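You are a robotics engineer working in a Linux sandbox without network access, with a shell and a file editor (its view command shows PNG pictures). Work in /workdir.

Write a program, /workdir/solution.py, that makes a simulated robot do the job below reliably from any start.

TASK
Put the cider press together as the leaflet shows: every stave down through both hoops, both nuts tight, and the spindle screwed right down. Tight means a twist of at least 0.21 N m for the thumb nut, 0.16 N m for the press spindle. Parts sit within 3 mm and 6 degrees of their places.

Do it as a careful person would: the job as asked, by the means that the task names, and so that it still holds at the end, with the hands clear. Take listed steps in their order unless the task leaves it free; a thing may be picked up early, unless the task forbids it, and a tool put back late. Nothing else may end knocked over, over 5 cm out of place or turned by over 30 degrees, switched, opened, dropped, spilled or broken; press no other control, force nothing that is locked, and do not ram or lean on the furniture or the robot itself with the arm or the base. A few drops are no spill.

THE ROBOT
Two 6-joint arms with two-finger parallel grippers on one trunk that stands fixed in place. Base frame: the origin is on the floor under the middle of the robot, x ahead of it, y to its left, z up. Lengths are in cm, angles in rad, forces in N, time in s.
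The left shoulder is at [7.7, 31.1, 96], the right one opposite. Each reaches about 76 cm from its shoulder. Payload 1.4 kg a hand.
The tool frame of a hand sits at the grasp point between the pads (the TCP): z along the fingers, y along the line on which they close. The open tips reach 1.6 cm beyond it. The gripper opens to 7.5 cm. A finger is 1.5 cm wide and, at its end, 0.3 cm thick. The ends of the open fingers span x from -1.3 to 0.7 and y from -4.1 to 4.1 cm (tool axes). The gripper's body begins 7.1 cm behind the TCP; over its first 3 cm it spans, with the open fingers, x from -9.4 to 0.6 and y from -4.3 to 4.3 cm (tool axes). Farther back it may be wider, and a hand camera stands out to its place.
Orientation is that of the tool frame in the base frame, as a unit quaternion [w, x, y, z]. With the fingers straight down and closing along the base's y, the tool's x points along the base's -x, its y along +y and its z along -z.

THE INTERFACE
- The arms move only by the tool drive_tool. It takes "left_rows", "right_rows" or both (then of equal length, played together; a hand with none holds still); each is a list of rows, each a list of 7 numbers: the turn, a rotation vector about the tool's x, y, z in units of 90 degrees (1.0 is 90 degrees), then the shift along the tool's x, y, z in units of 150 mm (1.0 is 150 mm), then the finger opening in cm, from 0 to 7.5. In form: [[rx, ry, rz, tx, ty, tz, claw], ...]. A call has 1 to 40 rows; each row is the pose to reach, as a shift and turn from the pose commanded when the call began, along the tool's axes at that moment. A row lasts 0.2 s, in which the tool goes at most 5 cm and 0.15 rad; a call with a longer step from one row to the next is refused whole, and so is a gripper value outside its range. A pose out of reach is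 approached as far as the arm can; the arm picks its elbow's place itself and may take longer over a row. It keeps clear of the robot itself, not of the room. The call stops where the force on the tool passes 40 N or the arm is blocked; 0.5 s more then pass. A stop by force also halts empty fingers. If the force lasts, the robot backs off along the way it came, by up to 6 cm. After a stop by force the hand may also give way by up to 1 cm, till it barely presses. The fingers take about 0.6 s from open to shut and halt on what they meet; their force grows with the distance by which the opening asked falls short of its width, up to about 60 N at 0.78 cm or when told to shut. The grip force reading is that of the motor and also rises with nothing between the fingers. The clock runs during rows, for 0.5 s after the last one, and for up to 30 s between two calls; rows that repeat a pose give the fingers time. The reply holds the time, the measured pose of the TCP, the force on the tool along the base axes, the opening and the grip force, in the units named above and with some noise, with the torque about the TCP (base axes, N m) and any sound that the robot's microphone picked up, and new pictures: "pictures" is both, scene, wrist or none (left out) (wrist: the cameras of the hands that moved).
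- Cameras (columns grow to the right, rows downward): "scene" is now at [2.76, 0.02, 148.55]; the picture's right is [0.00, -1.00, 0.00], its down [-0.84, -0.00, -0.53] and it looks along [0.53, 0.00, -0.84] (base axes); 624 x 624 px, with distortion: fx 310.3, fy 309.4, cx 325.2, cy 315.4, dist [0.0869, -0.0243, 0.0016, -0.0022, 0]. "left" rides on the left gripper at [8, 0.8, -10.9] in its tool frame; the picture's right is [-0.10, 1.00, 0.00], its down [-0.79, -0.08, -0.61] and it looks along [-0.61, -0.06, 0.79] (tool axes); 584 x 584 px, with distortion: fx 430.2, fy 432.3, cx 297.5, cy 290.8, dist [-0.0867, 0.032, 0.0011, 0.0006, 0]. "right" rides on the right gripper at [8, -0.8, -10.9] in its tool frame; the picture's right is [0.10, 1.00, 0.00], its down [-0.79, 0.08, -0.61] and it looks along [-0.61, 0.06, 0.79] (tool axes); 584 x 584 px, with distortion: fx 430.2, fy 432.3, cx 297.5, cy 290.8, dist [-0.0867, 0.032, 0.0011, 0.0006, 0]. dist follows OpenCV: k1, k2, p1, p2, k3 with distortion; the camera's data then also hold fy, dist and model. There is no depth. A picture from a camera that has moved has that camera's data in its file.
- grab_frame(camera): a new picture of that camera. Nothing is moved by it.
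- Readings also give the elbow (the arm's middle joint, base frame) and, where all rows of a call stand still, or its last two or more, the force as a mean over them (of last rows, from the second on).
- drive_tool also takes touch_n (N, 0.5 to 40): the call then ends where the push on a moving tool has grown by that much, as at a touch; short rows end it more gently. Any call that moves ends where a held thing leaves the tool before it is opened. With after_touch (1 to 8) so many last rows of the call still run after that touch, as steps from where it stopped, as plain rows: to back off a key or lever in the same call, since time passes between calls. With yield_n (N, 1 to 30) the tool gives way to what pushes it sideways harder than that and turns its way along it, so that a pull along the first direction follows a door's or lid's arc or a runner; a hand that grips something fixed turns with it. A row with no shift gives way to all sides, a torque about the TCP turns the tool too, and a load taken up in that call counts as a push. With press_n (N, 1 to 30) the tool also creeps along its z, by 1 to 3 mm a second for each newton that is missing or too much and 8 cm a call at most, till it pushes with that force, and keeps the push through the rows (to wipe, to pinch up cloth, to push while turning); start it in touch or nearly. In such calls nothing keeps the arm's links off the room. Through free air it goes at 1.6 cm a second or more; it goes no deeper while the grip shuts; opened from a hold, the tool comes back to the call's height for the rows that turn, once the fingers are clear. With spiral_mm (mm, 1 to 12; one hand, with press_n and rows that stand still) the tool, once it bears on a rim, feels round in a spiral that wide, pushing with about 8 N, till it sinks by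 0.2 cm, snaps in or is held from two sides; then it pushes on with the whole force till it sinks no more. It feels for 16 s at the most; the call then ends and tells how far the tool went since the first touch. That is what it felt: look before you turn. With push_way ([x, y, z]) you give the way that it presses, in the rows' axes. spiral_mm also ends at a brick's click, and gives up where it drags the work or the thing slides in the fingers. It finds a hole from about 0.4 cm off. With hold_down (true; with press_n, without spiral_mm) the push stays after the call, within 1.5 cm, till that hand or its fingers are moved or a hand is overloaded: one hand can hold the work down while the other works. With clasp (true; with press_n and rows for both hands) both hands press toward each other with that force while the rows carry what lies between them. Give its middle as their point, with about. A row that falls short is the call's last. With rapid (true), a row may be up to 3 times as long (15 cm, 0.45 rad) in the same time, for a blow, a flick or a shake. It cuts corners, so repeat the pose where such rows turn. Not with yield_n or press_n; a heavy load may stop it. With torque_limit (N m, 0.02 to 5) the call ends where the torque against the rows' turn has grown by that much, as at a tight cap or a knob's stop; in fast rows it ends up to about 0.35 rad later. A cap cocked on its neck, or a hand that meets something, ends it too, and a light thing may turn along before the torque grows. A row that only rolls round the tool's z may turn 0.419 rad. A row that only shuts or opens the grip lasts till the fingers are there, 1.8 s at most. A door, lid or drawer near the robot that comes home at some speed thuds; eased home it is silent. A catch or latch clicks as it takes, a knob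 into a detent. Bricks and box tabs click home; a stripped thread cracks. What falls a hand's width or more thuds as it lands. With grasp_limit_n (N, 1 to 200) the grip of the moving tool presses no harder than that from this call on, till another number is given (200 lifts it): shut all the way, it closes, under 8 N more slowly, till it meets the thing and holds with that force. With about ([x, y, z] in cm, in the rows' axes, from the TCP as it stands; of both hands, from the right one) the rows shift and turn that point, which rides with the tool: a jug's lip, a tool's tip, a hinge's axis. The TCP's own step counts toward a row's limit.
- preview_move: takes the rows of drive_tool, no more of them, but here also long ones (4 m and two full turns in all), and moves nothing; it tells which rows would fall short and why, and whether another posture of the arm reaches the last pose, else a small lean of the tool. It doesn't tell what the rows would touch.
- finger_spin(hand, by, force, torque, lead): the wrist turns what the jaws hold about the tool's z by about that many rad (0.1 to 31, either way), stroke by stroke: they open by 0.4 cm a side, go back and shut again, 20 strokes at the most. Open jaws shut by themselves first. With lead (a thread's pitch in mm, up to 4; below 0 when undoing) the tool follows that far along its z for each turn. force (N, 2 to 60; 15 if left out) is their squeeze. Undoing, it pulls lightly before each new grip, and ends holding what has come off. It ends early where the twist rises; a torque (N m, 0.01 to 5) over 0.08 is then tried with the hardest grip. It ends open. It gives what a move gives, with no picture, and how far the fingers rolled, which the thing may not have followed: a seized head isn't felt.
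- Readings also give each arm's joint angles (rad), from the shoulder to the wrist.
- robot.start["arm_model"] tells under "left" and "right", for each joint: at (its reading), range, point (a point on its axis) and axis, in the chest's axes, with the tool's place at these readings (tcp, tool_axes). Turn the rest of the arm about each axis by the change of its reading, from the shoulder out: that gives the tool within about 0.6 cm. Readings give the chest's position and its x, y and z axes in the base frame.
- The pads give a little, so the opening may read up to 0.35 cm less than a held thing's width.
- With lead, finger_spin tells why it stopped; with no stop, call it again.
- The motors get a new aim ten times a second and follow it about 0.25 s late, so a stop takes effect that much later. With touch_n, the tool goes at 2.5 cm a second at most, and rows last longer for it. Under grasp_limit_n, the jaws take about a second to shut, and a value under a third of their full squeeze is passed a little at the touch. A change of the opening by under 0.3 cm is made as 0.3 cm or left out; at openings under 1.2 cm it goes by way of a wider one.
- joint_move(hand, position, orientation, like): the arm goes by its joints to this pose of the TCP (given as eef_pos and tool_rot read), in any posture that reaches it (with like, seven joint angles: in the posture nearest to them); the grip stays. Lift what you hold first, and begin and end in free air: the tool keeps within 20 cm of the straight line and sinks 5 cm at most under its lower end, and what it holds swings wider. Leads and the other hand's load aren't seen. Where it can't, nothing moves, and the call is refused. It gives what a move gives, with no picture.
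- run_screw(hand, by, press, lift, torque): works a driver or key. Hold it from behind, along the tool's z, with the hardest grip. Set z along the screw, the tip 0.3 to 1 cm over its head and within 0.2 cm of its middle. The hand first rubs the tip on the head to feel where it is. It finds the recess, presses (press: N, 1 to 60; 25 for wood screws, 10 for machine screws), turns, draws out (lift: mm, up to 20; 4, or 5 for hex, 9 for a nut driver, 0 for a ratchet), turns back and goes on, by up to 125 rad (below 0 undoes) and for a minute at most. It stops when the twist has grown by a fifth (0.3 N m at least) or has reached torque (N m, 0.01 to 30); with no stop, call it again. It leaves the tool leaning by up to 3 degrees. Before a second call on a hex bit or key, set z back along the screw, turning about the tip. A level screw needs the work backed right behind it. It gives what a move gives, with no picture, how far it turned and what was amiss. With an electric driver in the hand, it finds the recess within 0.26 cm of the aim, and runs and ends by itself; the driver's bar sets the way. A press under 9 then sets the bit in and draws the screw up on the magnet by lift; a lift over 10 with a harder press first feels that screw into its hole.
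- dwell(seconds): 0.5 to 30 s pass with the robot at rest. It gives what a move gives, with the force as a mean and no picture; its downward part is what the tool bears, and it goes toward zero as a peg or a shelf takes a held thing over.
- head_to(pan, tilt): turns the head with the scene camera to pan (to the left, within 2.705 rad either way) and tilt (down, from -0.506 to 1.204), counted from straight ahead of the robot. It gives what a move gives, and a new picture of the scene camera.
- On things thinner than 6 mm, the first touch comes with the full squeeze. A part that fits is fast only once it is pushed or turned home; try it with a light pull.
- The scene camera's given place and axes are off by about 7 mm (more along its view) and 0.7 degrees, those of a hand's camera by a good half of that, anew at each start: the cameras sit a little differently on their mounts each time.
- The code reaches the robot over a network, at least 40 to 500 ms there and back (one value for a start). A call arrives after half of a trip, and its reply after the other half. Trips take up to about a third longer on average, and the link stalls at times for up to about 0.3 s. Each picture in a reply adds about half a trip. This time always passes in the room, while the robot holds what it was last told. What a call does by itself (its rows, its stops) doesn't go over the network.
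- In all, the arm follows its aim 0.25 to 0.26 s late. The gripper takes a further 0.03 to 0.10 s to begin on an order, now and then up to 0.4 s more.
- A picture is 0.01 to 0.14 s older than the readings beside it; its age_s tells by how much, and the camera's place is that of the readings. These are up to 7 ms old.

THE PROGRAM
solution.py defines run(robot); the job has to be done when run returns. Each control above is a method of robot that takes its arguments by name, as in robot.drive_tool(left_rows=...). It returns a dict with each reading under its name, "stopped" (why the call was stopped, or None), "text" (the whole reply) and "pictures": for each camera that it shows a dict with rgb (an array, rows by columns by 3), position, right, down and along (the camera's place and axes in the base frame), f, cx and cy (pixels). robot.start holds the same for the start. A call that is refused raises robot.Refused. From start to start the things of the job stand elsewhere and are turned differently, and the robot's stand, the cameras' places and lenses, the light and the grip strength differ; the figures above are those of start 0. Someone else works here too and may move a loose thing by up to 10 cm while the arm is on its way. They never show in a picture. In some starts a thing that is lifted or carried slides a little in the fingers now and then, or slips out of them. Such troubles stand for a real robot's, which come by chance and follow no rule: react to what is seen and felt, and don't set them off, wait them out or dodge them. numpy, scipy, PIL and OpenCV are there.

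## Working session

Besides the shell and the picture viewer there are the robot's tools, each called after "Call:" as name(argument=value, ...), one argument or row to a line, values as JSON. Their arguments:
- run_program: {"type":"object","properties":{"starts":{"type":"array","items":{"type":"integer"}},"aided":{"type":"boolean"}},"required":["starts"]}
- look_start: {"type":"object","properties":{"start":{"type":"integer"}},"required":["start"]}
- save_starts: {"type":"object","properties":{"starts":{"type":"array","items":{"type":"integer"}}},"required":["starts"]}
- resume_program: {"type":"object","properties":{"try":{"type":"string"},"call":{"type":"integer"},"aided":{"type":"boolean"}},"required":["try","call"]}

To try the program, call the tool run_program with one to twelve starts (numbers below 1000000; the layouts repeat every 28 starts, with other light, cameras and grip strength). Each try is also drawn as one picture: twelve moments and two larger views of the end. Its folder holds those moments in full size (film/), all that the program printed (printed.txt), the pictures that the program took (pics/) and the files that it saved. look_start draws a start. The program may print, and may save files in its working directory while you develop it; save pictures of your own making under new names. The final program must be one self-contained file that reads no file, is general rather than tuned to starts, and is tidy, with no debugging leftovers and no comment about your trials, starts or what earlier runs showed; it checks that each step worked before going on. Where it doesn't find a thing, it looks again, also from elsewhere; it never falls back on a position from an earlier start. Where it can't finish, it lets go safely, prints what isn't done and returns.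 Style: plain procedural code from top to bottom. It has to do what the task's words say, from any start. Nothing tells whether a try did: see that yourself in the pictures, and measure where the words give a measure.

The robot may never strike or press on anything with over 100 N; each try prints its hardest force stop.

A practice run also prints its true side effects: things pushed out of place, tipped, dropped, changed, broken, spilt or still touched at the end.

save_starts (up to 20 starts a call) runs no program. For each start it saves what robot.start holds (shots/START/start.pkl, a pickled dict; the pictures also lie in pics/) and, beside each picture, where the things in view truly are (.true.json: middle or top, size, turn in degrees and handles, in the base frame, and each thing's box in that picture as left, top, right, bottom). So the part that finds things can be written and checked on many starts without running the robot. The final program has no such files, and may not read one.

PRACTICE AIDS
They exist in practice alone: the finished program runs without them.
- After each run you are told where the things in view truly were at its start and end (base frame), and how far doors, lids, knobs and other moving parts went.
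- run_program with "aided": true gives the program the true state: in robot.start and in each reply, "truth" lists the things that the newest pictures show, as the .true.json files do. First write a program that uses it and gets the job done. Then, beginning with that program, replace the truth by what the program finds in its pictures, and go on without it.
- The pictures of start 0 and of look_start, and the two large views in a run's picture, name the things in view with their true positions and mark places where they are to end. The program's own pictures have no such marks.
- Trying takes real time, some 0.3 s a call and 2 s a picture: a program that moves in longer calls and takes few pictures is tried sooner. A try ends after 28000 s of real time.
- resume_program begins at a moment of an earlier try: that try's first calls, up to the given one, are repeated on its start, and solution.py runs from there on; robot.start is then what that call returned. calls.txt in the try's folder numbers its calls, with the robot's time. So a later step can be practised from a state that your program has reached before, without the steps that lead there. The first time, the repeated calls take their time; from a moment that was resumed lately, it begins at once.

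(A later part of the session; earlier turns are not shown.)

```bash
        raise RuntimeError('the ' + thing['kind'] + ' does not screw down tight')
    thing['tight'] = tighten
E
cat > p/09b_pan.py <<'E'


# ---------------------------------------------------------------- bringing the pan within reach

# Pulled by a rod, the pan swings round a point this far behind that rod.
TRAIL = 23.
FEET = np.transpose(grid([-9.26, 9.26], [-6.25, 6.25], [0]))
ROD_GRIPS = grips([([0, 0, z], ALL_ROUND, .78, .02 * z) for z in (6.5, 8.5, 10.5)], np.radians(np.arange(52.5, 91, 7.5)))


def trailed(T, rod, ways):
    """The poses that the pan passes when the rod at x = rod is pulled straight by each of ways."""
    share = np.linspace(0, 1, 7)[1:, None]
    off = wrapped(heading(rod * T[:3, 0]) - heading(ways))
    turned = 2 * np.arctan(np.tan(off / 2) * np.exp(-share * norm(ways) / TRAIL)) - off
    return shifted(swung(T, carried(T, [rod * EX])[0], turned), share[..., None] * ways)


def awkwardness(T):
    """How hard the work is with the pan at the poses T: it should be near both arms, with the rods askew to the nearer one."""
    rack = of_kind('rack')[0]['T'][:3, 3]
    main = min(HANDS, key=lambda hand: norm(rack - SHOULDER[hand]))
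    near, far = ((T[..., :3, 3] - SHOULDER[hand])[..., :2] for hand in (main, OTHER[main]))
    askew = np.abs(wrapped(heading(T[..., :3, 0]) - heading(near), np.pi))
    turned = 14 * np.maximum(askew - 1.08, 0) + 9 * np.maximum(.45 - askew, 0)
    return np.maximum(np.abs(norm(near) - 41) - 6, 0) + .35 * np.clip(norm(far) - 52, 0, 18) + turned * np.clip((norm(near) - 42) / 6, 0, 1)


def pan_gaps(poses, things):
    """The gaps between the pan, at each of some poses, and each of some things."""
    room, backwards = prism_set([(BULK['pan'][[0, 2]], np.eye(4))]), inv(poses)
    outlines = [np.unique(np.round(carried(thing['T'], SKIN[thing['kind']])[:, :2]), axis=0) for thing in things]
    return np.stack([gaps(carried(backwards, np.insert(xy, 2, TABLE + 2.7, 1)), 0., room, 6.).min(-1) for xy in outlines], -1)


def drag_plan(T, rod, way):
    """The best hand and grip for pulling the pan from T by a rod, or None. Loose parts that are in the way do not count."""
    pan, best = of_kind('pan')[0], None
    grip, across, cost = ROD_GRIPS
    grip, passed = shifted(grip, rod * EX), trailed(T, rod, way[None])[:, 0]
    others = standing([pan] + [thing for thing in THINGS if thing.get('in the way')])
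    for hand in HANDS:
        worth = pick_ease(hand, pan, T, T @ grip, across + 1, prism_set(others + [(BULK['pan'], T)]))
        for share, P in zip(np.linspace(0, 1, 7)[1:], passed):
            good = np.flatnonzero(worth > 0)
            tools = shifted(T @ grip[good], share * way)
            room = prism_set(others + [(np.delete(BULK['pan'], 3 + (rod > 0), 0), P)])
            worth[good] = np.minimum(worth[good], np.minimum(ease(hand, np.array([tools, backed(tools, 4.)])).min(0) - .05,
                                                             clearance(hand, tools, 3., room) - .8))
        worth = np.where(worth > 0, worth - cost, -9)
        if worth.max() > (best['worth'] if best else -9):
            best = dict(worth=worth.max(), hand=hand, grip=grip[worth.argmax()], across=.78, gap=2.3)
    return best


def plan_drags(price):
    """The best series of up to three pulls [(rod, way, poses passed)], and the loose parts that would be in their way.

    Each such part adds a price to the awkwardness.
    """
    pan = of_kind('pan')[0]
    things = [thing for thing in others_than([pan]) if not thing['on']]
    fixed = np.array([thing['kind'] not in MASS for thing in things])
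    least = np.minimum(np.where(fixed, 2., 3.), pan_gaps(pan['T'], things) - .3)
    towards, far = grid(np.radians(np.arange(0, 360, 15)), [3, 6, 9, 12, 15, 19])
    ways = turn(UP, towards)[:, :, 0] * far[:, None]
    best = awkwardness(pan['T']), pan['T'], [], np.zeros(len(things), bool)
    series = [best]
    for count in (1, 2, 3):
        longer = []
        for _, T, drags, met in series:
            for rod in (-ROD, ROD):
                poses = trailed(T, rod, ways)
                hit = (pan_gaps(poses, things) < least).any(0) | met
                footing = inland(carried(poses, FEET)).min((0, 2)) > min(3., inland(carried(pan['T'], FEET)).min() - .2)
                cost = awkwardness(poses[-1]) + 1.2 * count + price * hit.sum(1) + .02 * far
                longer += [(cost[i], poses[-1, i], drags + [(rod, ways[i], poses[:, i])], hit[i])
                           for i in np.flatnonzero(footing & ~hit[:, fixed].any(1))]
        series = []
        for item in sorted(longer, key=lambda item: item[0] - price * item[3].sum() / 2)[:300]:
            if len(series) < 8 and all(norm(twist_to(item[1], other[1]) * [1, 1, 0, 0, 0, 10]) > 3 for other in series):
                for thing, met in zip(things, item[3]):
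                    thing['in the way'] = met
                if drag_plan(item[2][-2][2][-1] if count > 1 else pan['T'], *item[2][-1][:2]):
                    series.append(item)
        best = min([best] + series, key=lambda item: item[0])
    for thing in things:
        thing['in the way'] = False
    return best[2], [thing for thing, met in zip(things, best[3]) if met]


def drag(rod, way):
    """Pulls the pan by one of its rods, and finds where it has got to."""
    pan = of_kind('pan')[0]
    plan = drag_plan(pan['T'], rod, way)
    trace('DRAG', rod, way, plan and (plan['hand'], plan['worth']))
    if plan and grasp(pan, plan):
        hand, start = plan['hand'], tool(plan['hand'])
        make_way(OTHER[hand], as_partner(hand, shifted(start, np.outer([0, .5, 1], way))))
        glide(hand, shifted(aimed(hand), way * (1 + .6 / norm(way))), .8, free=False)
        trace('pulled', NOW['reply'][hand + '_wrist_force'], twist_to(aimed(hand), tool(hand)))
        glide(hand, tool(hand), free=False)
        moved = (tool(hand) - start)[:3, 3] * [1, 1, 0]
        set_jaws(hand, 3.)
        settle_thing(pan, trailed(pan['T'], rod, moved[None])[-1, 0], spread(.8, .08, 0, 0))
        glide(hand, backed(aimed(hand), 4.))
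        expected = pan['T']
        glance(pivot(pan), 8, [28, 36, 44])
        trace('pan at', pan['T'][:3, 3], twist_to(expected, pan['T']), awkwardness(pan['T']))
    search()


def can_take(thing):
    grip, across, _ = GRIPS[thing['kind']]
    return any(pick_ease(hand, thing, thing['T'], thing['T'] @ grip, across, obstacles()).max() > .08 for hand in HANDS)


def clear_for(drags, in_the_way, seats):
    """Moves the parts that the pan would run into or that the finished press would hide. Tells whether none is left."""
    pan, start = of_kind('pan')[0], of_kind('pan')[0]['T']
    end = drags[-1][2][-1] if drags else start
    for thing in [thing for thing in THINGS if thing['kind'] in MASS and thing['kind'] != 'stave']:
        pan['T'], NOW['ghosts'] = end, [(BULK['press'], end)] * (thing['kind'] != 'hoop')
        needed = any(thing is other for other in in_the_way) or not can_take(thing)
        NOW['ghosts'] += [(BULK['pan'], T) for _, _, poses in drags for T in poses] + [(BULK['pan'], start)]
        places = free_places(thing, RESTS[thing['kind']][0], 40) if needed else []
        NOW['ghosts'] = []
        onward = [max((plan['worth'] for seat in seats[thing['kind']] if (plan := seat_plan(thing, seat, T))), default=-1) for T in places]
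        pan['T'] = start
        plans = [(min(plan['worth'], worth), plan) for T, worth in zip(places, onward) if (plan := best_plan(thing, alike(thing['kind'], T), 2.5))]
        trace('clear', thing['kind'], needed, len(places), len(plans))
        if plans:
            relay(thing, max(plans, key=lambda item: item[0])[1])
            search()
            start = pan['T']


def bring_pan(seats):
    """Clears the way, then pulls the pan to where both arms can work on it."""
    for _ in range(2):
        drags, in_the_way = plan_drags(1.5)
        trace('DRAGS', awkwardness(of_kind('pan')[0]['T']), [(rod, way[:2]) for rod, way, _ in drags], drags and awkwardness(drags[-1][2][-1]), [t['kind'] for t in in_the_way])
        clear_for(drags, in_the_way, seats)
        for _ in range(5):
            drags = plan_drags(99.)[0]
            if not drags:
                break
            drag(*drags[0][:2])
        if awkwardness(of_kind('pan')[0]['T']) < 9:
            return
E
cat > p/09c_run.py <<'E'


# ---------------------------------------------------------------- the job

def list_seats():
    """The places of the parts, in the leaflet's order."""
    pan, hoop = of_kind('pan')[0], of_kind('hoop')[0]

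    def on_pan(z, places=(0,)):
        return [dict(on=pan, T=pose(p=[x, 0, z])) for x in places]

    slots = [dict(on=hoop, T=pose(turn(UP, a + np.pi / 2), turn(UP, a) @ (SLOT * EX))) for a in np.arange(10) * np.pi / 5]
    return dict(hoop=on_pan(FLOOR), stave=slots, plunger=on_pan(FLOOR), sleeve=on_pan(FLOOR + HOOP_TOP, (-ROD, ROD)),
                beam=on_pan(14.8), nut=on_pan(16.68, (-ROD, ROD)), spindle=on_pan(13.55))


def hardest_first(slots):
    """Sorts the slots by how hard each would be to fill between the staves of all the others."""
    stave = min(of_kind('stave'), key=lambda thing: min(norm(thing['T'][:3, 3] - SHOULDER[hand]) for hand in HANDS))
    worth = []
    for slot in slots:
        NOW['ghosts'] = [(BULK['stave'], seat_pose(other)) for other in slots if other is not slot]
        plan = seat_plan(stave, slot)
        worth.append(plan['worth'] if plan else -9)
    NOW['ghosts'] = []
    trace('slots', worth)
    return [slots[i] for i in np.argsort(worth)]


def assemble():
    survey()
    seats = list_seats()
    trace_stage('survey', seats)
    bring_pan(seats)
    trace_stage('pan', seats)
    for kind in ('hoop', 'stave', 'plunger', 'sleeve', 'beam', 'nut'):
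        fill(kind, hardest_first(seats[kind]) if kind == 'stave' else seats[kind])
        trace_stage(kind, seats)
    # A nut that is tightened alone would tip the hoops, so both are run down first.
    first, second = of_kind('nut')
    screw_home(first, False)
    screw_home(second, True)
    screw_home(first, True)
    trace_stage('tight', seats)
    fill('spindle', seats['spindle'])
    trace_stage('spindle', seats)
    screw_home(of_kind('spindle')[0], True)


def undone():
    """What is still wrong with the press."""
    parts = [thing for thing in THINGS if thing['kind'] in MASS]
    wrong = [thing['kind'] + ' not in place' for thing in parts if not thing['seat'] or not seated(thing, thing['seat'])]
    return wrong + [thing['kind'] + ' not tight' for thing in parts if thing['kind'] in THREAD and not thing.get('tight')]


def run(robot):
    robot = trace_robot(robot)
    begin(robot)
    try:
        assemble()
        for hand in HANDS:
            cam = look_at(around(of_kind('pan')[0]['T'][:3, 3] + 11 * UP, 6), [28, 34], [hand])
            if cam:
                review(cam)
    except (RuntimeError, robot.Refused) as trouble:
        print('Stopped:', trouble)
        trace_trouble()
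        NOW['ghosts'] = []
        for hand in HANDS:
            try:
                if held(hand):
                    put_aside(held(hand), dict(hand=hand, across=width(hand)))
            except (RuntimeError, robot.Refused) as trouble:
                print('Stopped:', trouble)
    park()
    trace_stage('end', None)
    print('Not done: ' + ', '.join(undone()) if undone() else 'The press is put together.')
E
python - <<'E'
s = open('p/08_work.py').read()
s = s.replace("backed(planned @ grip, APPROACH), plan['across'] + JAW_GAP, then", "backed(planned @ grip, APPROACH), opening, then")
s = s.replace("    planned = thing['T']\n", "    planned, opening = thing['T'], plan['across'] + plan.get('gap', JAW_GAP)\n")
s = s.replace("        set_jaws(hand, plan['across'] + JAW_GAP)\n", "        set_jaws(hand, opening)\n")
open('p/08_work.py', 'w').write(s)
s = open('p/dev.py').read()
s += '''def trace_robot(robot): return Spy(robot)
def trace_stage(tag, seats):
    NOW['seats'] = seats; snapshot(tag)
    if tag == 'end':
        for t in THINGS:
            if t['seat']: trace('final', t['kind'], misfit(t, t['seat']))
        trace('undone', undone())
def trace_trouble():
    import traceback; trace('TROUBLE', traceback.format_exc())
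'''
open('p/dev.py', 'w').write(s)
E
cat > fake.py <<'E'
# kinematic stand-in for the robot: no pictures, perfect tracking. usage: python fake.py layouts...
import os, sys, glob
os.chdir('/workdir/f')
exec(''.join(open(f).read() for f in sorted(glob.glob('/workdir/p/0*.py'))) + open('/workdir/p/dev.py').read() + open('/workdir/map.py').read())
class Refused(Exception): pass
class Fake:
    Refused = Refused
    def __init__(self, k):
        self.start = pickle.load(open(f'/workdir/shots/{k}/start.pkl', 'rb')); self.r = dict(self.start); self.t = 0
        self.T = {h: pose(Rotation.from_quat(np.roll(self.start[h + '_tool_rot'], -1)).as_matrix(), self.start[h + '_eef_pos']) for h in HANDS}
    def drive_tool(self, **k):
        r = dict(self.r); r['stopped'] = None; f = 3 if k.get('rapid') else 1
        for h in HANDS:
            rows = np.array(k.get(h + '_rows', []))
            if not len(rows): continue
            assert len(rows) <= 40 and 0 <= rows[0, 6] <= 7.5
            D = np.concatenate([np.eye(4)[None], pose(rot(rows[:, :3] * np.pi / 2), rows[:, 3:6] * 15)])
            assert norm(np.diff(D[:, :3, 3], axis=0)).max() <= 5 * f and norm(rotvec(D[1:, :3, :3] @ np.swapaxes(D[:-1, :3, :3], 1, 2))).max() <= .15 * f
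            T = self.T[h] @ D; s = slack(inverse(h, T[1:])).min()
            if s < -.01: trace('FAKE out of reach', h, s, sys._getframe(3).f_code.co_name, sys._getframe(4).f_code.co_name)
            self.T[h] = T[-1]; r[h + '_eef_pos'] = T[-1, :3, 3]; r[h + '_tool_rot'] = np.roll(Rotation.from_matrix(T[-1, :3, :3]).as_quat(), 1)
            r[h + '_gripper_width'] = rows[-1, 6] if rows[-1, 6] > 0 else DEV.get('across', 0) - .1; n = len(rows)
            r[h + '_ft_torque'] = [0, 0, .5 * (k.get('grasp_limit_n', 0) > 20)]
        self.t += .2 * n + .7; r['time_s'] = self.t; self.r = r; return r
    def grab_frame(self, camera): self.t += .3; return self.start
def see(cams, group, least=.3, judges=1):
    for t in group: t.update(worth=.6, points=50)
    return True
def review(*a): pass
def snapshot(tag):
    trace('STAGE', tag, 'cpu %.0f' % (time.process_time() - DEV['cpu']))
    if tag in ('survey', 'pan'): DEV['maps'].append(draw_map(THINGS, NOW['table'])[:300, 45:465].copy())
def snap(name): DEV['snaps'] += 1; return dict(name=name)
_grasp, _screw = grasp, screw
def grasp(thing, plan): DEV['across'] = plan['across']; return _grasp(thing, plan)
def screw(thing, tighten): DEV['across'] = THREAD[thing['kind']]['across']; return _screw(thing, tighten)
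def survey():
    TH, NOW['table'], NOW['walls'] = pickle.load(open(f'/workdir/d/things{K}.pkl', 'rb')); THINGS[:] = TH
    for t in THINGS: t.setdefault('was', None)
    THINGS[:] = [t for t in THINGS if not t['lost']]
    park()
for K in map(int, sys.argv[1:]):
    DEV.update(n=0, snaps=0, out=open(f'fake{K}.txt', 'w'), cpu=time.process_time(), maps=[])
    print(K, end=' ')
    try: run(Fake(K))
    except Exception: import traceback; traceback.print_exc()
    L = open(f'fake{K}.txt').read()
    print('   t=%.0f calls=%d pics=%d cpu=%.0f' % (NOW['reply']['time_s'], DEV['n'], DEV['snaps'], time.process_time() - DEV['cpu']), 'awk %.1f' % awkwardness(of_kind('pan')[0]['T']), 'drags', L.count('DRAG '), 'relays', [l.split()[3] for l in L.splitlines() if 'RELAY' in l], 'minworth %.2f' % min([float(l.split()[5]) for l in L.splitlines() if 'PLAN' in l] + [9]), 'drops', [l.split()[7][:3] for l in L.splitlines() if 'PLAN stave' in l and l.split()[7] != '0.00'], 'strokes', [l.split()[5][:-3] for l in L.splitlines() if 'STROKES' in l], 'reach', L.count('FAKE'), flush=True)
    im = np.hstack((DEV['maps'] * 2)[:2]); cv2.putText(im, str(K), (5, 25), 0, .8, (0, 0, 0), 2); cv2.imwrite(f'/workdir/v/fake{K}.png', im)
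E
./mk.sh; OMP_NUM_THREADS=1 timeout 500 python fake.py 0; grep -v "over\|near\|felt\| in \|down\|width\|at grip\|turn\|gauge\|twist" f/fake0.txt | cut -c1-200
```

```text
0 Stopped: I cannot reach to put in the beam
Not done: beam not in place, spindle not in place, nut not in place, nut not in place, spindle not tight, nut not tight, nut not tight
   t=566 calls=206 pics=135 cpu=51 awk 6.2 drags 3 relays ['plunger'] minworth 0.56 drops ['1.8', '1.8', '0.6', '1.2'] strokes [] reach 0
[2 6] STAGE survey cpu 0
[2 6] DRAGS 26.96 ((-8.50 [-12.00 0.00]) (8.50 [-15.00 0.00])) 6.03 (plunger spindle)
[2 6] clear hoop False 0 0
[2 6] clear beam True 39 0
[2 6] clear plunger True 40 40
[2 6] RELAY plunger right 0.92 [42.94 -12.27 74.01] [50.88 -40.02 74.00]
[10 25] clear spindle True 40 0
[10 25] clear sleeve False 0 0
[10 25] clear sleeve False 0 0
[10 25] clear nut False 0 0
[10 25] clear nut False 0 0
[10 25] DRAG -8.50 [-6.00 0.00 0.00] (left 0.10)
[14 37] pulled (-0.70 1.00 0.30) [-0.00 0.00 0.00 0.00 -0.00 -0.00]
[18 44] pan at [61.59 -4.74 73.96] [0.00 0.00 0.00 0.00 0.00 0.00] 21.72
[18 44] DRAG 8.50 [-15.00 0.00 0.00] (right 0.10)
[23 62] pulled (0.30 -0.70 -0.10) [0.00 0.00 0.00 0.00 -0.00 -0.00]
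[28 76] pan at [51.53 -4.62 73.96] [0.00 0.00 0.00 0.00 0.00 0.00] 12.36
[28 76] DRAG -8.50 [-5.80 1.55 0.00] (left 0.10)
[32 85] pulled (-0.70 1.00 0.30) [0.00 -0.00 0.00 -0.00 -0.00 -0.00]
[36 93] pan at [47.53 -3.31 73.96] [0.00 0.00 0.00 0.00 0.00 0.00] 6.24
[36 93] STAGE pan cpu 42
[36 93] PLAN hoop right 0.89 1.98 0.00 37.29
[49 132] SEATED hoop True (0.00 -0.00 0.00)
[49 132] STAGE hoop cpu 43
[49 132] slots (0.75 0.65 0.65 0.87 0.87 0.56 0.56 0.56 0.57 0.71)
[49 132] PLAN stave left 0.80 1.20 0.00 52.26
[62 171] SEATED stave True (0.00 0.00 0.00)
[62 171] PLAN stave left 0.56 2.30 1.80 44.84
[73 200] SEATED stave True (0.00 0.00 0.00)
[73 200] PLAN stave left 0.56 2.30 1.80 44.76
[84 227] SEATED stave True (0.00 0.00 0.00)
[84 227] PLAN stave left 0.86 1.20 0.00 44.91
[96 256] SEATED stave True (0.00 0.00 0.00)
[96 256] PLAN stave left 0.86 2.30 0.00 44.84
[107 284] SEATED stave True (0.00 0.00 0.00)
[107 284] PLAN stave left 0.70 1.20 0.60 45.06
[118 312] SEATED stave True (0.00 0.00 0.00)
[118 312] PLAN stave left 0.71 1.20 1.20 29.79
[131 349] SEATED stave True (0.00 0.00 0.00)
[131 349] PLAN stave left 0.75 1.20 0.00 29.76
[142 378] SEATED stave True (0.00 0.00 0.00)
[142 378] PLAN stave left 0.90 1.20 0.00 29.79
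[155 419] SEATED stave True (0.00 0.00 0.00)
[155 419] PLAN stave left 0.81 1.20 0.00 22.41
[166 449] SEATED stave True (0.00 0.00 0.00)
[166 449] STAGE stave cpu 47
[166 449] PLAN plunger right 0.92 2.38 0.00 22.40
[179 487] SEATED plunger True (0.00 -0.00 0.00)
[179 487] STAGE plunger cpu 47
[179 487] PLAN sleeve right 0.90 1.96 0.00 37.30
[192 526] SEATED sleeve True (0.00 0.00 0.00)
[192 526] PLAN sleeve right 0.92 1.96 0.00 22.40
[204 556] SEATED sleeve True (0.00 0.00 0.00)
[204 556] STAGE sleeve cpu 48
[204 556] TROUBLE Traceback (most recent call last):

[206 566] STAGE end cpu 51
[206 566] final stave (0.00 0.00 0.00)
[206 566] final stave (0.00 0.00 0.00)
[206 566] final stave (0.00 0.00 0.00)
[206 566] final stave (0.00 0.00 0.00)
[206 566] final stave (0.00 0.00 0.00)
[206 566] final stave (0.00 0.00 0.00)
[206 566] final stave (0.00 0.00 0.00)
[206 566] final stave (0.00 0.00 0.00)
[206 566] final stave (0.00 0.00 0.00)
[206 566] final stave (0.00 0.00 0.00)
[206 566] final hoop (0.00 -0.00 0.00)
[206 566] final plunger (0.00 -0.00 0.00)
[206 566] final sleeve (0.00 0.00 0.00)
[206 566] final sleeve (0.00 0.00 0.00)
```

```bash
cd /workdir && ls && wc -l p/*.py && cat mk.sh
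```

```text
ba0.py
ba1.py
ba2.py
ba3.py
ba4.py
ba_cams.pkl
ba_state.pkl
crop.py
d
f
fake.py
fb.pkl
fb.py
map.py
mk.sh
mont.py
montage.py
off.py
p
pics
runs
shots
solution.py
src
start0
t1.py
t2.py
t3.py
t4.py
t5.py
t6.py
t7.py
t8.py
t9.py
v
v1.py
   168 p/01_geometry.py
   167 p/02_shapes.py
   195 p/03_edges.py
   242 p/04_belief.py
   215 p/05_moves.py
   220 p/06_find.py
   137 p/07_plan.py
   123 p/07b_look.py
   253 p/08_work.py
   101 p/09_screw.py
   150 p/09b_pan.py
    78 p/09c_run.py
    68 p/dev.py
    37 p/x1.py
    63 p/x2.py
    16 p/x3.py
    47 p/x4.py
    40 p/x5.py
    22 p/x6.py
  2342 total
#!/bin/bash
# mk.sh files... : practice build
cd /workdir; cat p/0*.py p/dev.py "$@" > solution.py; python -c "import ast;ast.parse(open('solution.py').read())"; python -m pyflakes solution.py 2>/dev/null | head
```

```bash
cd /workdir && cat p/01_geometry.py p/02_shapes.py
```

```text
"""Assembles the cider press with both arms.

Lengths are in cm, angles in rad, and a pose is a 4 x 4 matrix. Every part is known as a few convex solids. Their edges are
fitted to the pictures, and one Kalman filter keeps the parts' poses together with the errors of the arms and cameras.
"""
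import cv2
import numpy as np
from scipy.sparse.csgraph import dijkstra
from scipy.spatial import ConvexHull
from scipy.spatial.transform import Rotation

HANDS = ('left', 'right')
OTHER = {'left': 'right', 'right': 'left'}
SIDE = {'left': 1, 'right': -1}
EX, EY, UP = np.eye(3)
TABLE = 74.
RANDOM = np.random.default_rng(0)
NOW = {}


# ---------------------------------------------------------------- geometry

def norm(v):
    return np.linalg.norm(v, axis=-1)


def unit(v):
    return v / (norm(v)[..., None] + 1e-12)


def rot(v):
    """Rotation matrices of rotation vectors."""
    v = np.asarray(v, float)
    half = norm(v)[..., None, None] / (2 * np.pi)
    K = np.cross(np.eye(3), v[..., None, :])
    return np.eye(3) + np.sinc(2 * half) * K + .5 * np.sinc(half) ** 2 * K @ K


def turn(axis, angle):
    return rot(np.multiply.outer(angle, axis))


def rotvec(R):
    return Rotation.from_matrix(R).as_rotvec()


def pose(R=np.eye(3), p=np.zeros(3)):
    T = np.zeros(np.broadcast_shapes(R.shape[:-2], np.shape(p)[:-1]) + (4, 4))
    T[..., :3, :3], T[..., :3, 3], T[..., 3, 3] = R, p, 1
    return T


def inv(T):
    return np.linalg.inv(T)


def carried(T, points):
    """Points given in the frames T, in the outer frame."""
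    return np.asarray(points, float) @ np.swapaxes(T[..., :3, :3], -1, -2) + T[..., None, :3, 3]


def shifted(T, by):
    return pose(T[..., :3, :3], T[..., :3, 3] + by)


def raised(T, by):
    return shifted(T, np.multiply.outer(by, UP))


def backed(T, by):
    return shifted(T, -by * T[..., :3, 2])


def swung(T, centre, angles):
    """T turned about the upright line through centre."""
    return pose(turn(UP, angles), centre) @ shifted(T, -centre)


def twisted(T, d):
    """T shifted by d[:3] and turned by d[3:] about its own origin, along the outer axes."""
    return pose(rot(d[..., 3:]) @ T[..., :3, :3], T[..., :3, 3] + d[..., :3])


def twist_to(A, B):
    return np.r_[B[:3, 3] - A[:3, 3], rotvec(B[:3, :3] @ A[:3, :3].T)]


def twist_at(origin, point):
    """Turns a twist about origin into the same twist about point."""
    M = np.eye(6)
    M[:3, 3:] = np.cross(np.eye(3), origin - point)
    return M


def both(R):
    return np.kron(np.eye(2), R)


def heading(v):
    return np.arctan2(v[..., 1], v[..., 0])


def wrapped(a, period=2 * np.pi):
    return (a + period / 2) % period - period / 2


def leaning(towards, tilt):
    """Tool axes with the fingers leaning from straight down towards a heading; they close level."""
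    return turn(UP, towards) @ turn(EY, -np.asarray(tilt)) @ np.diag([-1., 1, -1])


def grid(*ranges):
    return [a.ravel() for a in np.meshgrid(*ranges, indexing='ij')]


# ---------------------------------------------------------------- the arms

SHOULDER = {hand: np.array([6., 30. * SIDE[hand], 96.]) for hand in HANDS}
LINKS = np.array([26.4, 25.224, 7.4])
ELBOW_KINK = .2402
TCP = np.array([4.4, 0, 16.63])
LIMITS = np.array([[-2.58, 2.58], [-1.535, 2.059], [.42, 3.054], [-1.535, 1.535], [-1.25, 1.25], [-2.059, 2.059]])
TIPS = 1.57


def chain(hand, q):
    """For joint angles q: the places of shoulder, elbow and both wrist joints, the wrist link's axes, and the tool's pose."""
    lean = np.cumsum(q[..., 1:4], -1) - [0, ELBOW_KINK, 0]
    base = turn(UP, q[..., 0])
    out = np.cumsum(np.insert(LINKS * np.sin(lean), 0, 2, -1), -1)
    high = np.cumsum(np.insert(LINKS * np.cos(lean), 0, 0, -1), -1)
    points = SHOULDER[hand] + out[..., None] * base[..., None, :, 0] + high[..., None] * UP
    wrist = base @ turn(EY, lean[..., 2])
    R = wrist @ turn(EX, q[..., 4]) @ turn(UP, q[..., 5])
    return points, wrist, pose(R, points[..., 3, :] + R @ TCP)


def forward(hand, q):
    return chain(hand, q)[2]


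def inverse(hand, T):
    """Joint angles for tool poses; beyond reach the elbow's angle falls below its limit."""
    R = T[..., :3, :3]
    w = T[..., :3, 3] - R @ TCP - SHOULDER[hand]
    M = turn(UP, -heading(w)) @ R
    pitch = np.arctan2(M[..., 0, 2], M[..., 2, 2]) % (2 * np.pi)
    out, high = norm(w[..., :2]) - 2 - LINKS[2] * np.sin(pitch), w[..., 2] - LINKS[2] * np.cos(pitch)
    elbow = np.arccos(np.clip((out ** 2 + high ** 2 - LINKS[0] ** 2 - LINKS[1] ** 2) / (2 * LINKS[0] * LINKS[1]), -1, 1))
    upper = np.arctan2(out, high) - np.arctan2(LINKS[1] * np.sin(elbow), LINKS[0] + LINKS[1] * np.cos(elbow))
    elbow = elbow + ELBOW_KINK
    return np.stack([heading(w), upper, elbow, pitch - upper - elbow, -np.arcsin(np.clip(M[..., 1, 2], -1, 1)),
                     np.arctan2(M[..., 1, 0], M[..., 1, 1])], -1)


def slack(q):
    """How far joint angles are from their limits."""
    return np.minimum(q - LIMITS[:, 0], LIMITS[:, 1] - q).min(-1)


def weight_torques(hand, q, load):
    """What the links and a load (kg) put on the four joints that bear them, in N m."""
    points, wrist, T = chain(hand, q)
    middles = (points[..., :-1, :] + points[..., 1:, :]) / 2
    centres = np.concatenate([middles, points[..., 3:, :] + 5 * T[..., None, :3, 2], T[..., None, :3, 3]], -2)
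    masses = np.triu(np.tile([1.3, 1., .5, 1., load], (4, 1)))
    moments = masses @ centres - masses.sum(1)[:, None] * points
    return (np.cross(moments, -.0981 * UP) * np.swapaxes(wrist[..., [1, 1, 1, 0]], -1, -2)).sum(-1)


# ---------------------------------------------------------------- what the things look like

GREEN, RED, WOOD, BLACK, STEEL, BRASS, BROWN, HOLE, WHITE = range(9)
# brightness, red - green and blue - green of each paint, and how far its brightness can be trusted
PAINT = np.array([[150, -30, -35, .5], [110, 140, -5, .2], [150, 45, -45, .2], [45, 0, 0, 1], [170, 0, 0, 0],
                  [150, 30, -110, .2], [90, 35, -30, .5], [25, 5, -5, 1], [210, 0, 0, .5]], float)
ROD, ROD_TOP, FLOOR, HOOP_TOP, SLOT = 8.5, 18., 3., 6.2, 5.
BEAM_TOP, BUSH_TOP, SHAFT, KNOB = 1.74, 2.3, 6.55, 2.32


def rect(x0, x1, y0, y1, z):
    return [[x0, y0, z], [x1, y0, z], [x1, y1, z], [x0, y1, z]]


def box(x0, x1, y0, y1, z0, z1):
    return rect(x0, x1, y0, y1, z0) + rect(x0, x1, y0, y1, z1)


def lathe(profile, x=0., y=0., n=20):
    k = 2 / (1 + np.cos(np.pi / n))
    return [[x + k * r * np.cos(a), y + k * r * np.sin(a), z] for r, z in profile for a in np.arange(n) * 2 * np.pi / n]


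def tube(r, z0, z1, x=0., y=0., n=20):
    return lathe([(r, z0), (r, z1)], x, y, n)


def bore(r, z, x=0.):
    return tube(r, z - .01, z + .005, x, n=16)


def model(solids):
    """Joins convex solids [(points, paint)] into arrays of their corners, face planes and edges."""
    corners, planes, ends, normals, areas, count = [], [], [], [], [], 0
    for points, _ in solids:
        hull = ConvexHull(np.asarray(points, float))
        areas.append(hull.area)
        eq = hull.equations
        face = np.argmax(eq[:, :3] @ eq[:, :3].T > 1 - 1e-7, axis=1)
        edges = np.array([(tri[(k + 1) % 3], tri[(k + 2) % 3], face[i], face[j]) for i, tri in enumerate(hull.simplices)
                          for k, j in enumerate(hull.neighbors[i]) if j > i and face[i] != face[j]])
        corners.append(hull.points)
        planes.append(eq[np.unique(face)])
        ends.append(edges[:, :2] + count)
        normals.append(eq[edges[:, 2:], :3])
        count += len(points)
    return dict(points=np.vstack(corners), npoints=np.array([len(c) for c in corners]), planes=np.vstack(planes),
                nplanes=np.array([len(p) for p in planes]), ends=np.vstack(ends), normals=np.vstack(normals),
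                paint=np.array([paint for _, paint in solids]), corners=corners, areas=areas,
                middle=np.average([c.mean(0) for c in corners], 0, areas))


def pan_solids():
    red = [box(-11, 11, -8, 8, 2.4, FLOOR), box(-11, 11, 7.6, 8, FLOOR, 3.97), box(-1.5, 1.5, -10.8, -8, 2.4, FLOOR)]
    for s in (-1, 1):
        red += [box(s * 11, s * 10.6, -8, 8, FLOOR, 3.97), box(s * 11, s * 1.1, -8, -7.6, FLOOR, 3.97),
                box(s * 1.5, s * 1.1, -10.8, -8, FLOOR, 3.78)]
        red += [tube(.9, 0, 2.4, s * 9.26, y, 16) for y in (-6.25, 6.25)]
    rods = [lathe([(.39, FLOOR), (.39, ROD_TOP - .1), (.3, ROD_TOP)], x, 0, 16) for x in (-ROD, ROD)]
    return [(p, RED) for p in red] + [(p, STEEL) for p in rods]


def hoop_solids():
    k = np.tan(np.pi / 10)

    def bar(near, far, z):
        return [[r, s * r * k, z] for r in (near, far) for s in (-1, 1)]

    def web(half, z):
        side = np.array([[4.23, half, z], [5.79, half, z]])
        return [*side, *(side * [1, -1, 1]) @ turn(UP, np.pi / 5).T, [5.79, 5.79 * k, z]]

    steel = []
    for low, top in ((0, 1.2), (5, HOOP_TOP)):
        sector = [bar(5.69, 6.02, low) + bar(5.69, 6.02, top - .1) + bar(5.79, 6.02, top),
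                  bar(4.04, 4.33, low) + bar(4.04, 4.33, top - .1) + bar(4.04, 4.23, top),
                  web(1.23, low) + web(1.23, top - .1) + web(1.33, top)]
        steel += [np.array(p) @ turn(UP, i * np.pi / 5).T for i in range(10) for p in sector]
    steel += [np.array(box(5.83, 6.14, -.39, .39, 1.2, 5)) @ turn(UP, a).T for a in np.radians([54, 126, 234, 306])]
    steel += [box(s * 6.02, s * 9.8, -1.28, 1.28, 5.62, HOOP_TOP) for s in (-1, 1)]
    return [(p, STEEL) for p in steel] + [(bore(.49, HOOP_TOP, x), GREEN) for x in (-ROD, ROD)]


def finger_solids(s):
    cuts = [rect(back, front, 0, s * thick, z) for z, back, front, thick in
            ((TIPS, -.57, .58, .3), (-1.2, -2.7, .62, .75), (-4.2, -5.4, .65, 2.))]
    return [(cuts[0] + cuts[1], BLACK), (cuts[1] + cuts[2], BLACK)]


def palm_solids(s):
    return [(box(-9.4, .8, -5.5, 5.5, -8.6, -5.9), BLACK), (tube(2.9, -19, -8.6, -4.4, n=10), BLACK),
            (box(-2, 8.2, -.7 + .5 * s, .7 + .5 * s, -12.9, -11.6), BLACK), (box(7.8, 10.4, .8 * s - 1.3, .8 * s + 1.3, -13.6, -11.4), BLACK)]


MODEL = {kind: model(solids) for kind, solids in dict(
    pan=pan_solids(),
    hoop=hoop_solids(),
    stave=[(box(-1.15, 1.15, -.6, .6, .2, 8.8) + box(-.95, .95, -.4, .4, 0, 9), WOOD)],
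    rack=[(box(-12, 12, -4.8, 4.8, 0, 2.75), BROWN)],
    plunger=[(tube(3.9, 0, 1.5, n=32), WOOD), (tube(1.19, 1.5, 9.6), WOOD), (tube(1.19, 9.6, 10.5), STEEL)],
    sleeve=[(tube(.98, 0, 5.6), BLACK), (bore(.5, 5.6), HOLE), (bore(.5, .005), HOLE)],
    nut=[(lathe([(1.49, .6), (1.49, 1.52), (1.42, 1.6)], n=24), BRASS), (tube(1., 0, .6), BRASS), (bore(.46, 1.6), HOLE)],
    beam=[(box(-10, 10, -1.6, 1.6, 0, BEAM_TOP), RED), (tube(1.2, BEAM_TOP, BUSH_TOP), BRASS), (bore(.8, BUSH_TOP), HOLE),
          (bore(.49, BEAM_TOP, -ROD), HOLE), (bore(.49, BEAM_TOP, ROD), HOLE)],
    spindle=[(lathe([(.37, 0), (.47, .1), (.47, 2.3)], n=16), STEEL), (tube(.58, 2.3, SHAFT, n=16), STEEL),
             (tube(KNOB - .03, SHAFT + .03, SHAFT + 1.53, n=24), BLACK)],
    block=[(box(-3, 3, -3, 3, 0, 3.3), BROWN), (bore(.66, 3.3), HOLE)],
    leaflet=[(np.array(box(0, .3, -20.8, 20.8, 0, 29.4)) @ turn(EY, .515).T, WHITE)],
    trunk=[(box(-8, 17.5, -44, 44, 70, 86), BLACK)] + [(tube(6.5, 86, 101, 6, y, 8), BLACK) for y in (-30, 30)],
    wrist=[(box(-9.5, -2.9, -3, 3, -3, 3), BLACK), (box(-6, 3.3, -3.3, 3.3, -10.7, -3), BLACK)],
    link=[(box(-3.6, 3.6, -3.4, 3.4, -2, 26), WHITE)]).items()}
FINGER = {s: model(finger_solids(s)) for s in (-1, 1)}
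KNUCKLE = {s: model([(box(-7, .7, 0, s * 2.3, -6.8, -4.2), BLACK)]) for s in (-1, 1)}
PALM = {hand: model(palm_solids(SIDE[hand])) for hand in HANDS}
ROUND = ('plunger', 'sleeve', 'nut', 'spindle')
# The lobed knob and the shiny hoops fit their outlines less well than the other things.
FAINT = dict(spindle=.6, hoop=.8, nut=.85)
MASS = dict(hoop=.4, stave=.02, plunger=.1, sleeve=.03, beam=.3, nut=.06, spindle=.06)

# For keeping clear, a thing is a few upright prisms: x, y, bottom, top, half length, half width, corner radius, wall.
BULK = {kind: np.array([[*p, 0, 0][:7] + [p[7] if len(p) > 7 else 99] for p in prisms], float) for kind, prisms in dict(
    pan=[(0, 0, 0, FLOOR, 11, 8), (0, 0, FLOOR, 4, 11, 8, 0, .4), (0, -9.4, 2.4, 3.8, 1.5, 1.4),
         (-ROD, 0, FLOOR, ROD_TOP, 0, 0, .4), (ROD, 0, FLOOR, ROD_TOP, 0, 0, .4)],
    hoop=[(0, 0, 0, HOOP_TOP, 0, 0, 6.15, 2.05), (-7.9, 0, 5.6, HOOP_TOP, 1.9, 1.3), (7.9, 0, 5.6, HOOP_TOP, 1.9, 1.3)],
    stave=[(0, 0, 0, 9, 1.15, .6)],
    rack=[(0, 0, 0, 2.75, 12, 4.8)],
    plunger=[(0, 0, 0, 1.5, 0, 0, 3.9), (0, 0, 1.5, 10.5, 0, 0, 1.2)],
    sleeve=[(0, 0, 0, 5.6, 0, 0, 1)],
    nut=[(0, 0, 0, 1.6, 0, 0, 1.5)],
    beam=[(0, 0, 0, BEAM_TOP, 10, 1.6), (0, 0, BEAM_TOP, BUSH_TOP, 0, 0, 1.2)],
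    spindle=[(0, 0, 0, SHAFT, 0, 0, .6), (0, 0, SHAFT, SHAFT + 1.56, 0, 0, KNOB)],
    block=[(0, 0, 0, 3.3, 3, 3)],
    leaflet=[(x, 0, 0, top, 2.5, 21) for x, top in ((2.5, 9), (7.5, 18), (12.5, 26))],
    press=[(0, 0, 0, 4, 11, 8), (0, 0, 4, 12, 0, 0, 6.2), (0, 0, 4, 18.4, 10, 1.6)],
    trunk=[(5, 0, 0, 87, 12.5, 44), (-2.5, 0, 0, 160, 0, 0, 4.5)]).items()}


def skin(prisms, step=1.5):
    """Points spread over the sides of prisms."""
    points = []
    for x, y, bottom, top, a, b, r, _ in prisms:
        if r:
            ring = r * turn(UP, np.linspace(0, 2 * np.pi, int(2 * np.pi * r / step) + 4, endpoint=False))[:, :2, 0]
        else:
            ring = np.transpose(grid(np.linspace(-a, a, int(2 * a / step) + 2), np.linspace(-b, b, int(2 * b / step) + 2)))
            ring = ring[(np.abs(ring) == [a, b]).any(1)]
        points += [[x + u, y + v, z] for u, v in ring for z in np.linspace(bottom, top, int((top - bottom) / step / 1.5) + 2)]
    return np.array(points)


def hand_balls(hand):
    """Balls that fill a hand, in its tool frame: x, y, z, radius, and the side to which the opening moves them."""
    balls = []
    for z, back, r in ((1.42, -.6, .16), (.8, -1.15, .21), (0, -1.8, .28), (-.8, -2.4, .35), (-1.7, -3.15, .48),
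                       (-2.7, -4.1, .7), (-3.8, -5.1, .95), (-5.2, -7.2, 1.15), (-6.2, -9.4, 1.15)):
        for x in np.linspace(back + r, .62 - r, int((.62 - back - 2 * r) / max(.9, 1.8 * r)) + 2):
            balls += [(x, s * r, z, r, s) for s in (-1, 1)]
    balls += [(x, y, -7.4, 1.45, 0) for x, y in zip(*grid(np.linspace(-8.1, -.5, 4), np.linspace(-3.8, 3.8, 4)))]
    balls += [(-4.4, 0, z, 3.2, 0) for z in (-10.5, -13.5, -16.6)]
    balls += [(x, .5 * SIDE[hand], -12.2, 1., 0) for x in np.arange(-1, 7.5, 1.3)]
    return np.array(balls + [(8.9, .8 * SIDE[hand], -12.2, 2., 0)])


SKIN = {kind: skin(prisms) for kind, prisms in BULK.items() if kind != 'trunk'}
BALLS = {hand: hand_balls(hand) for hand in HANDS}
```

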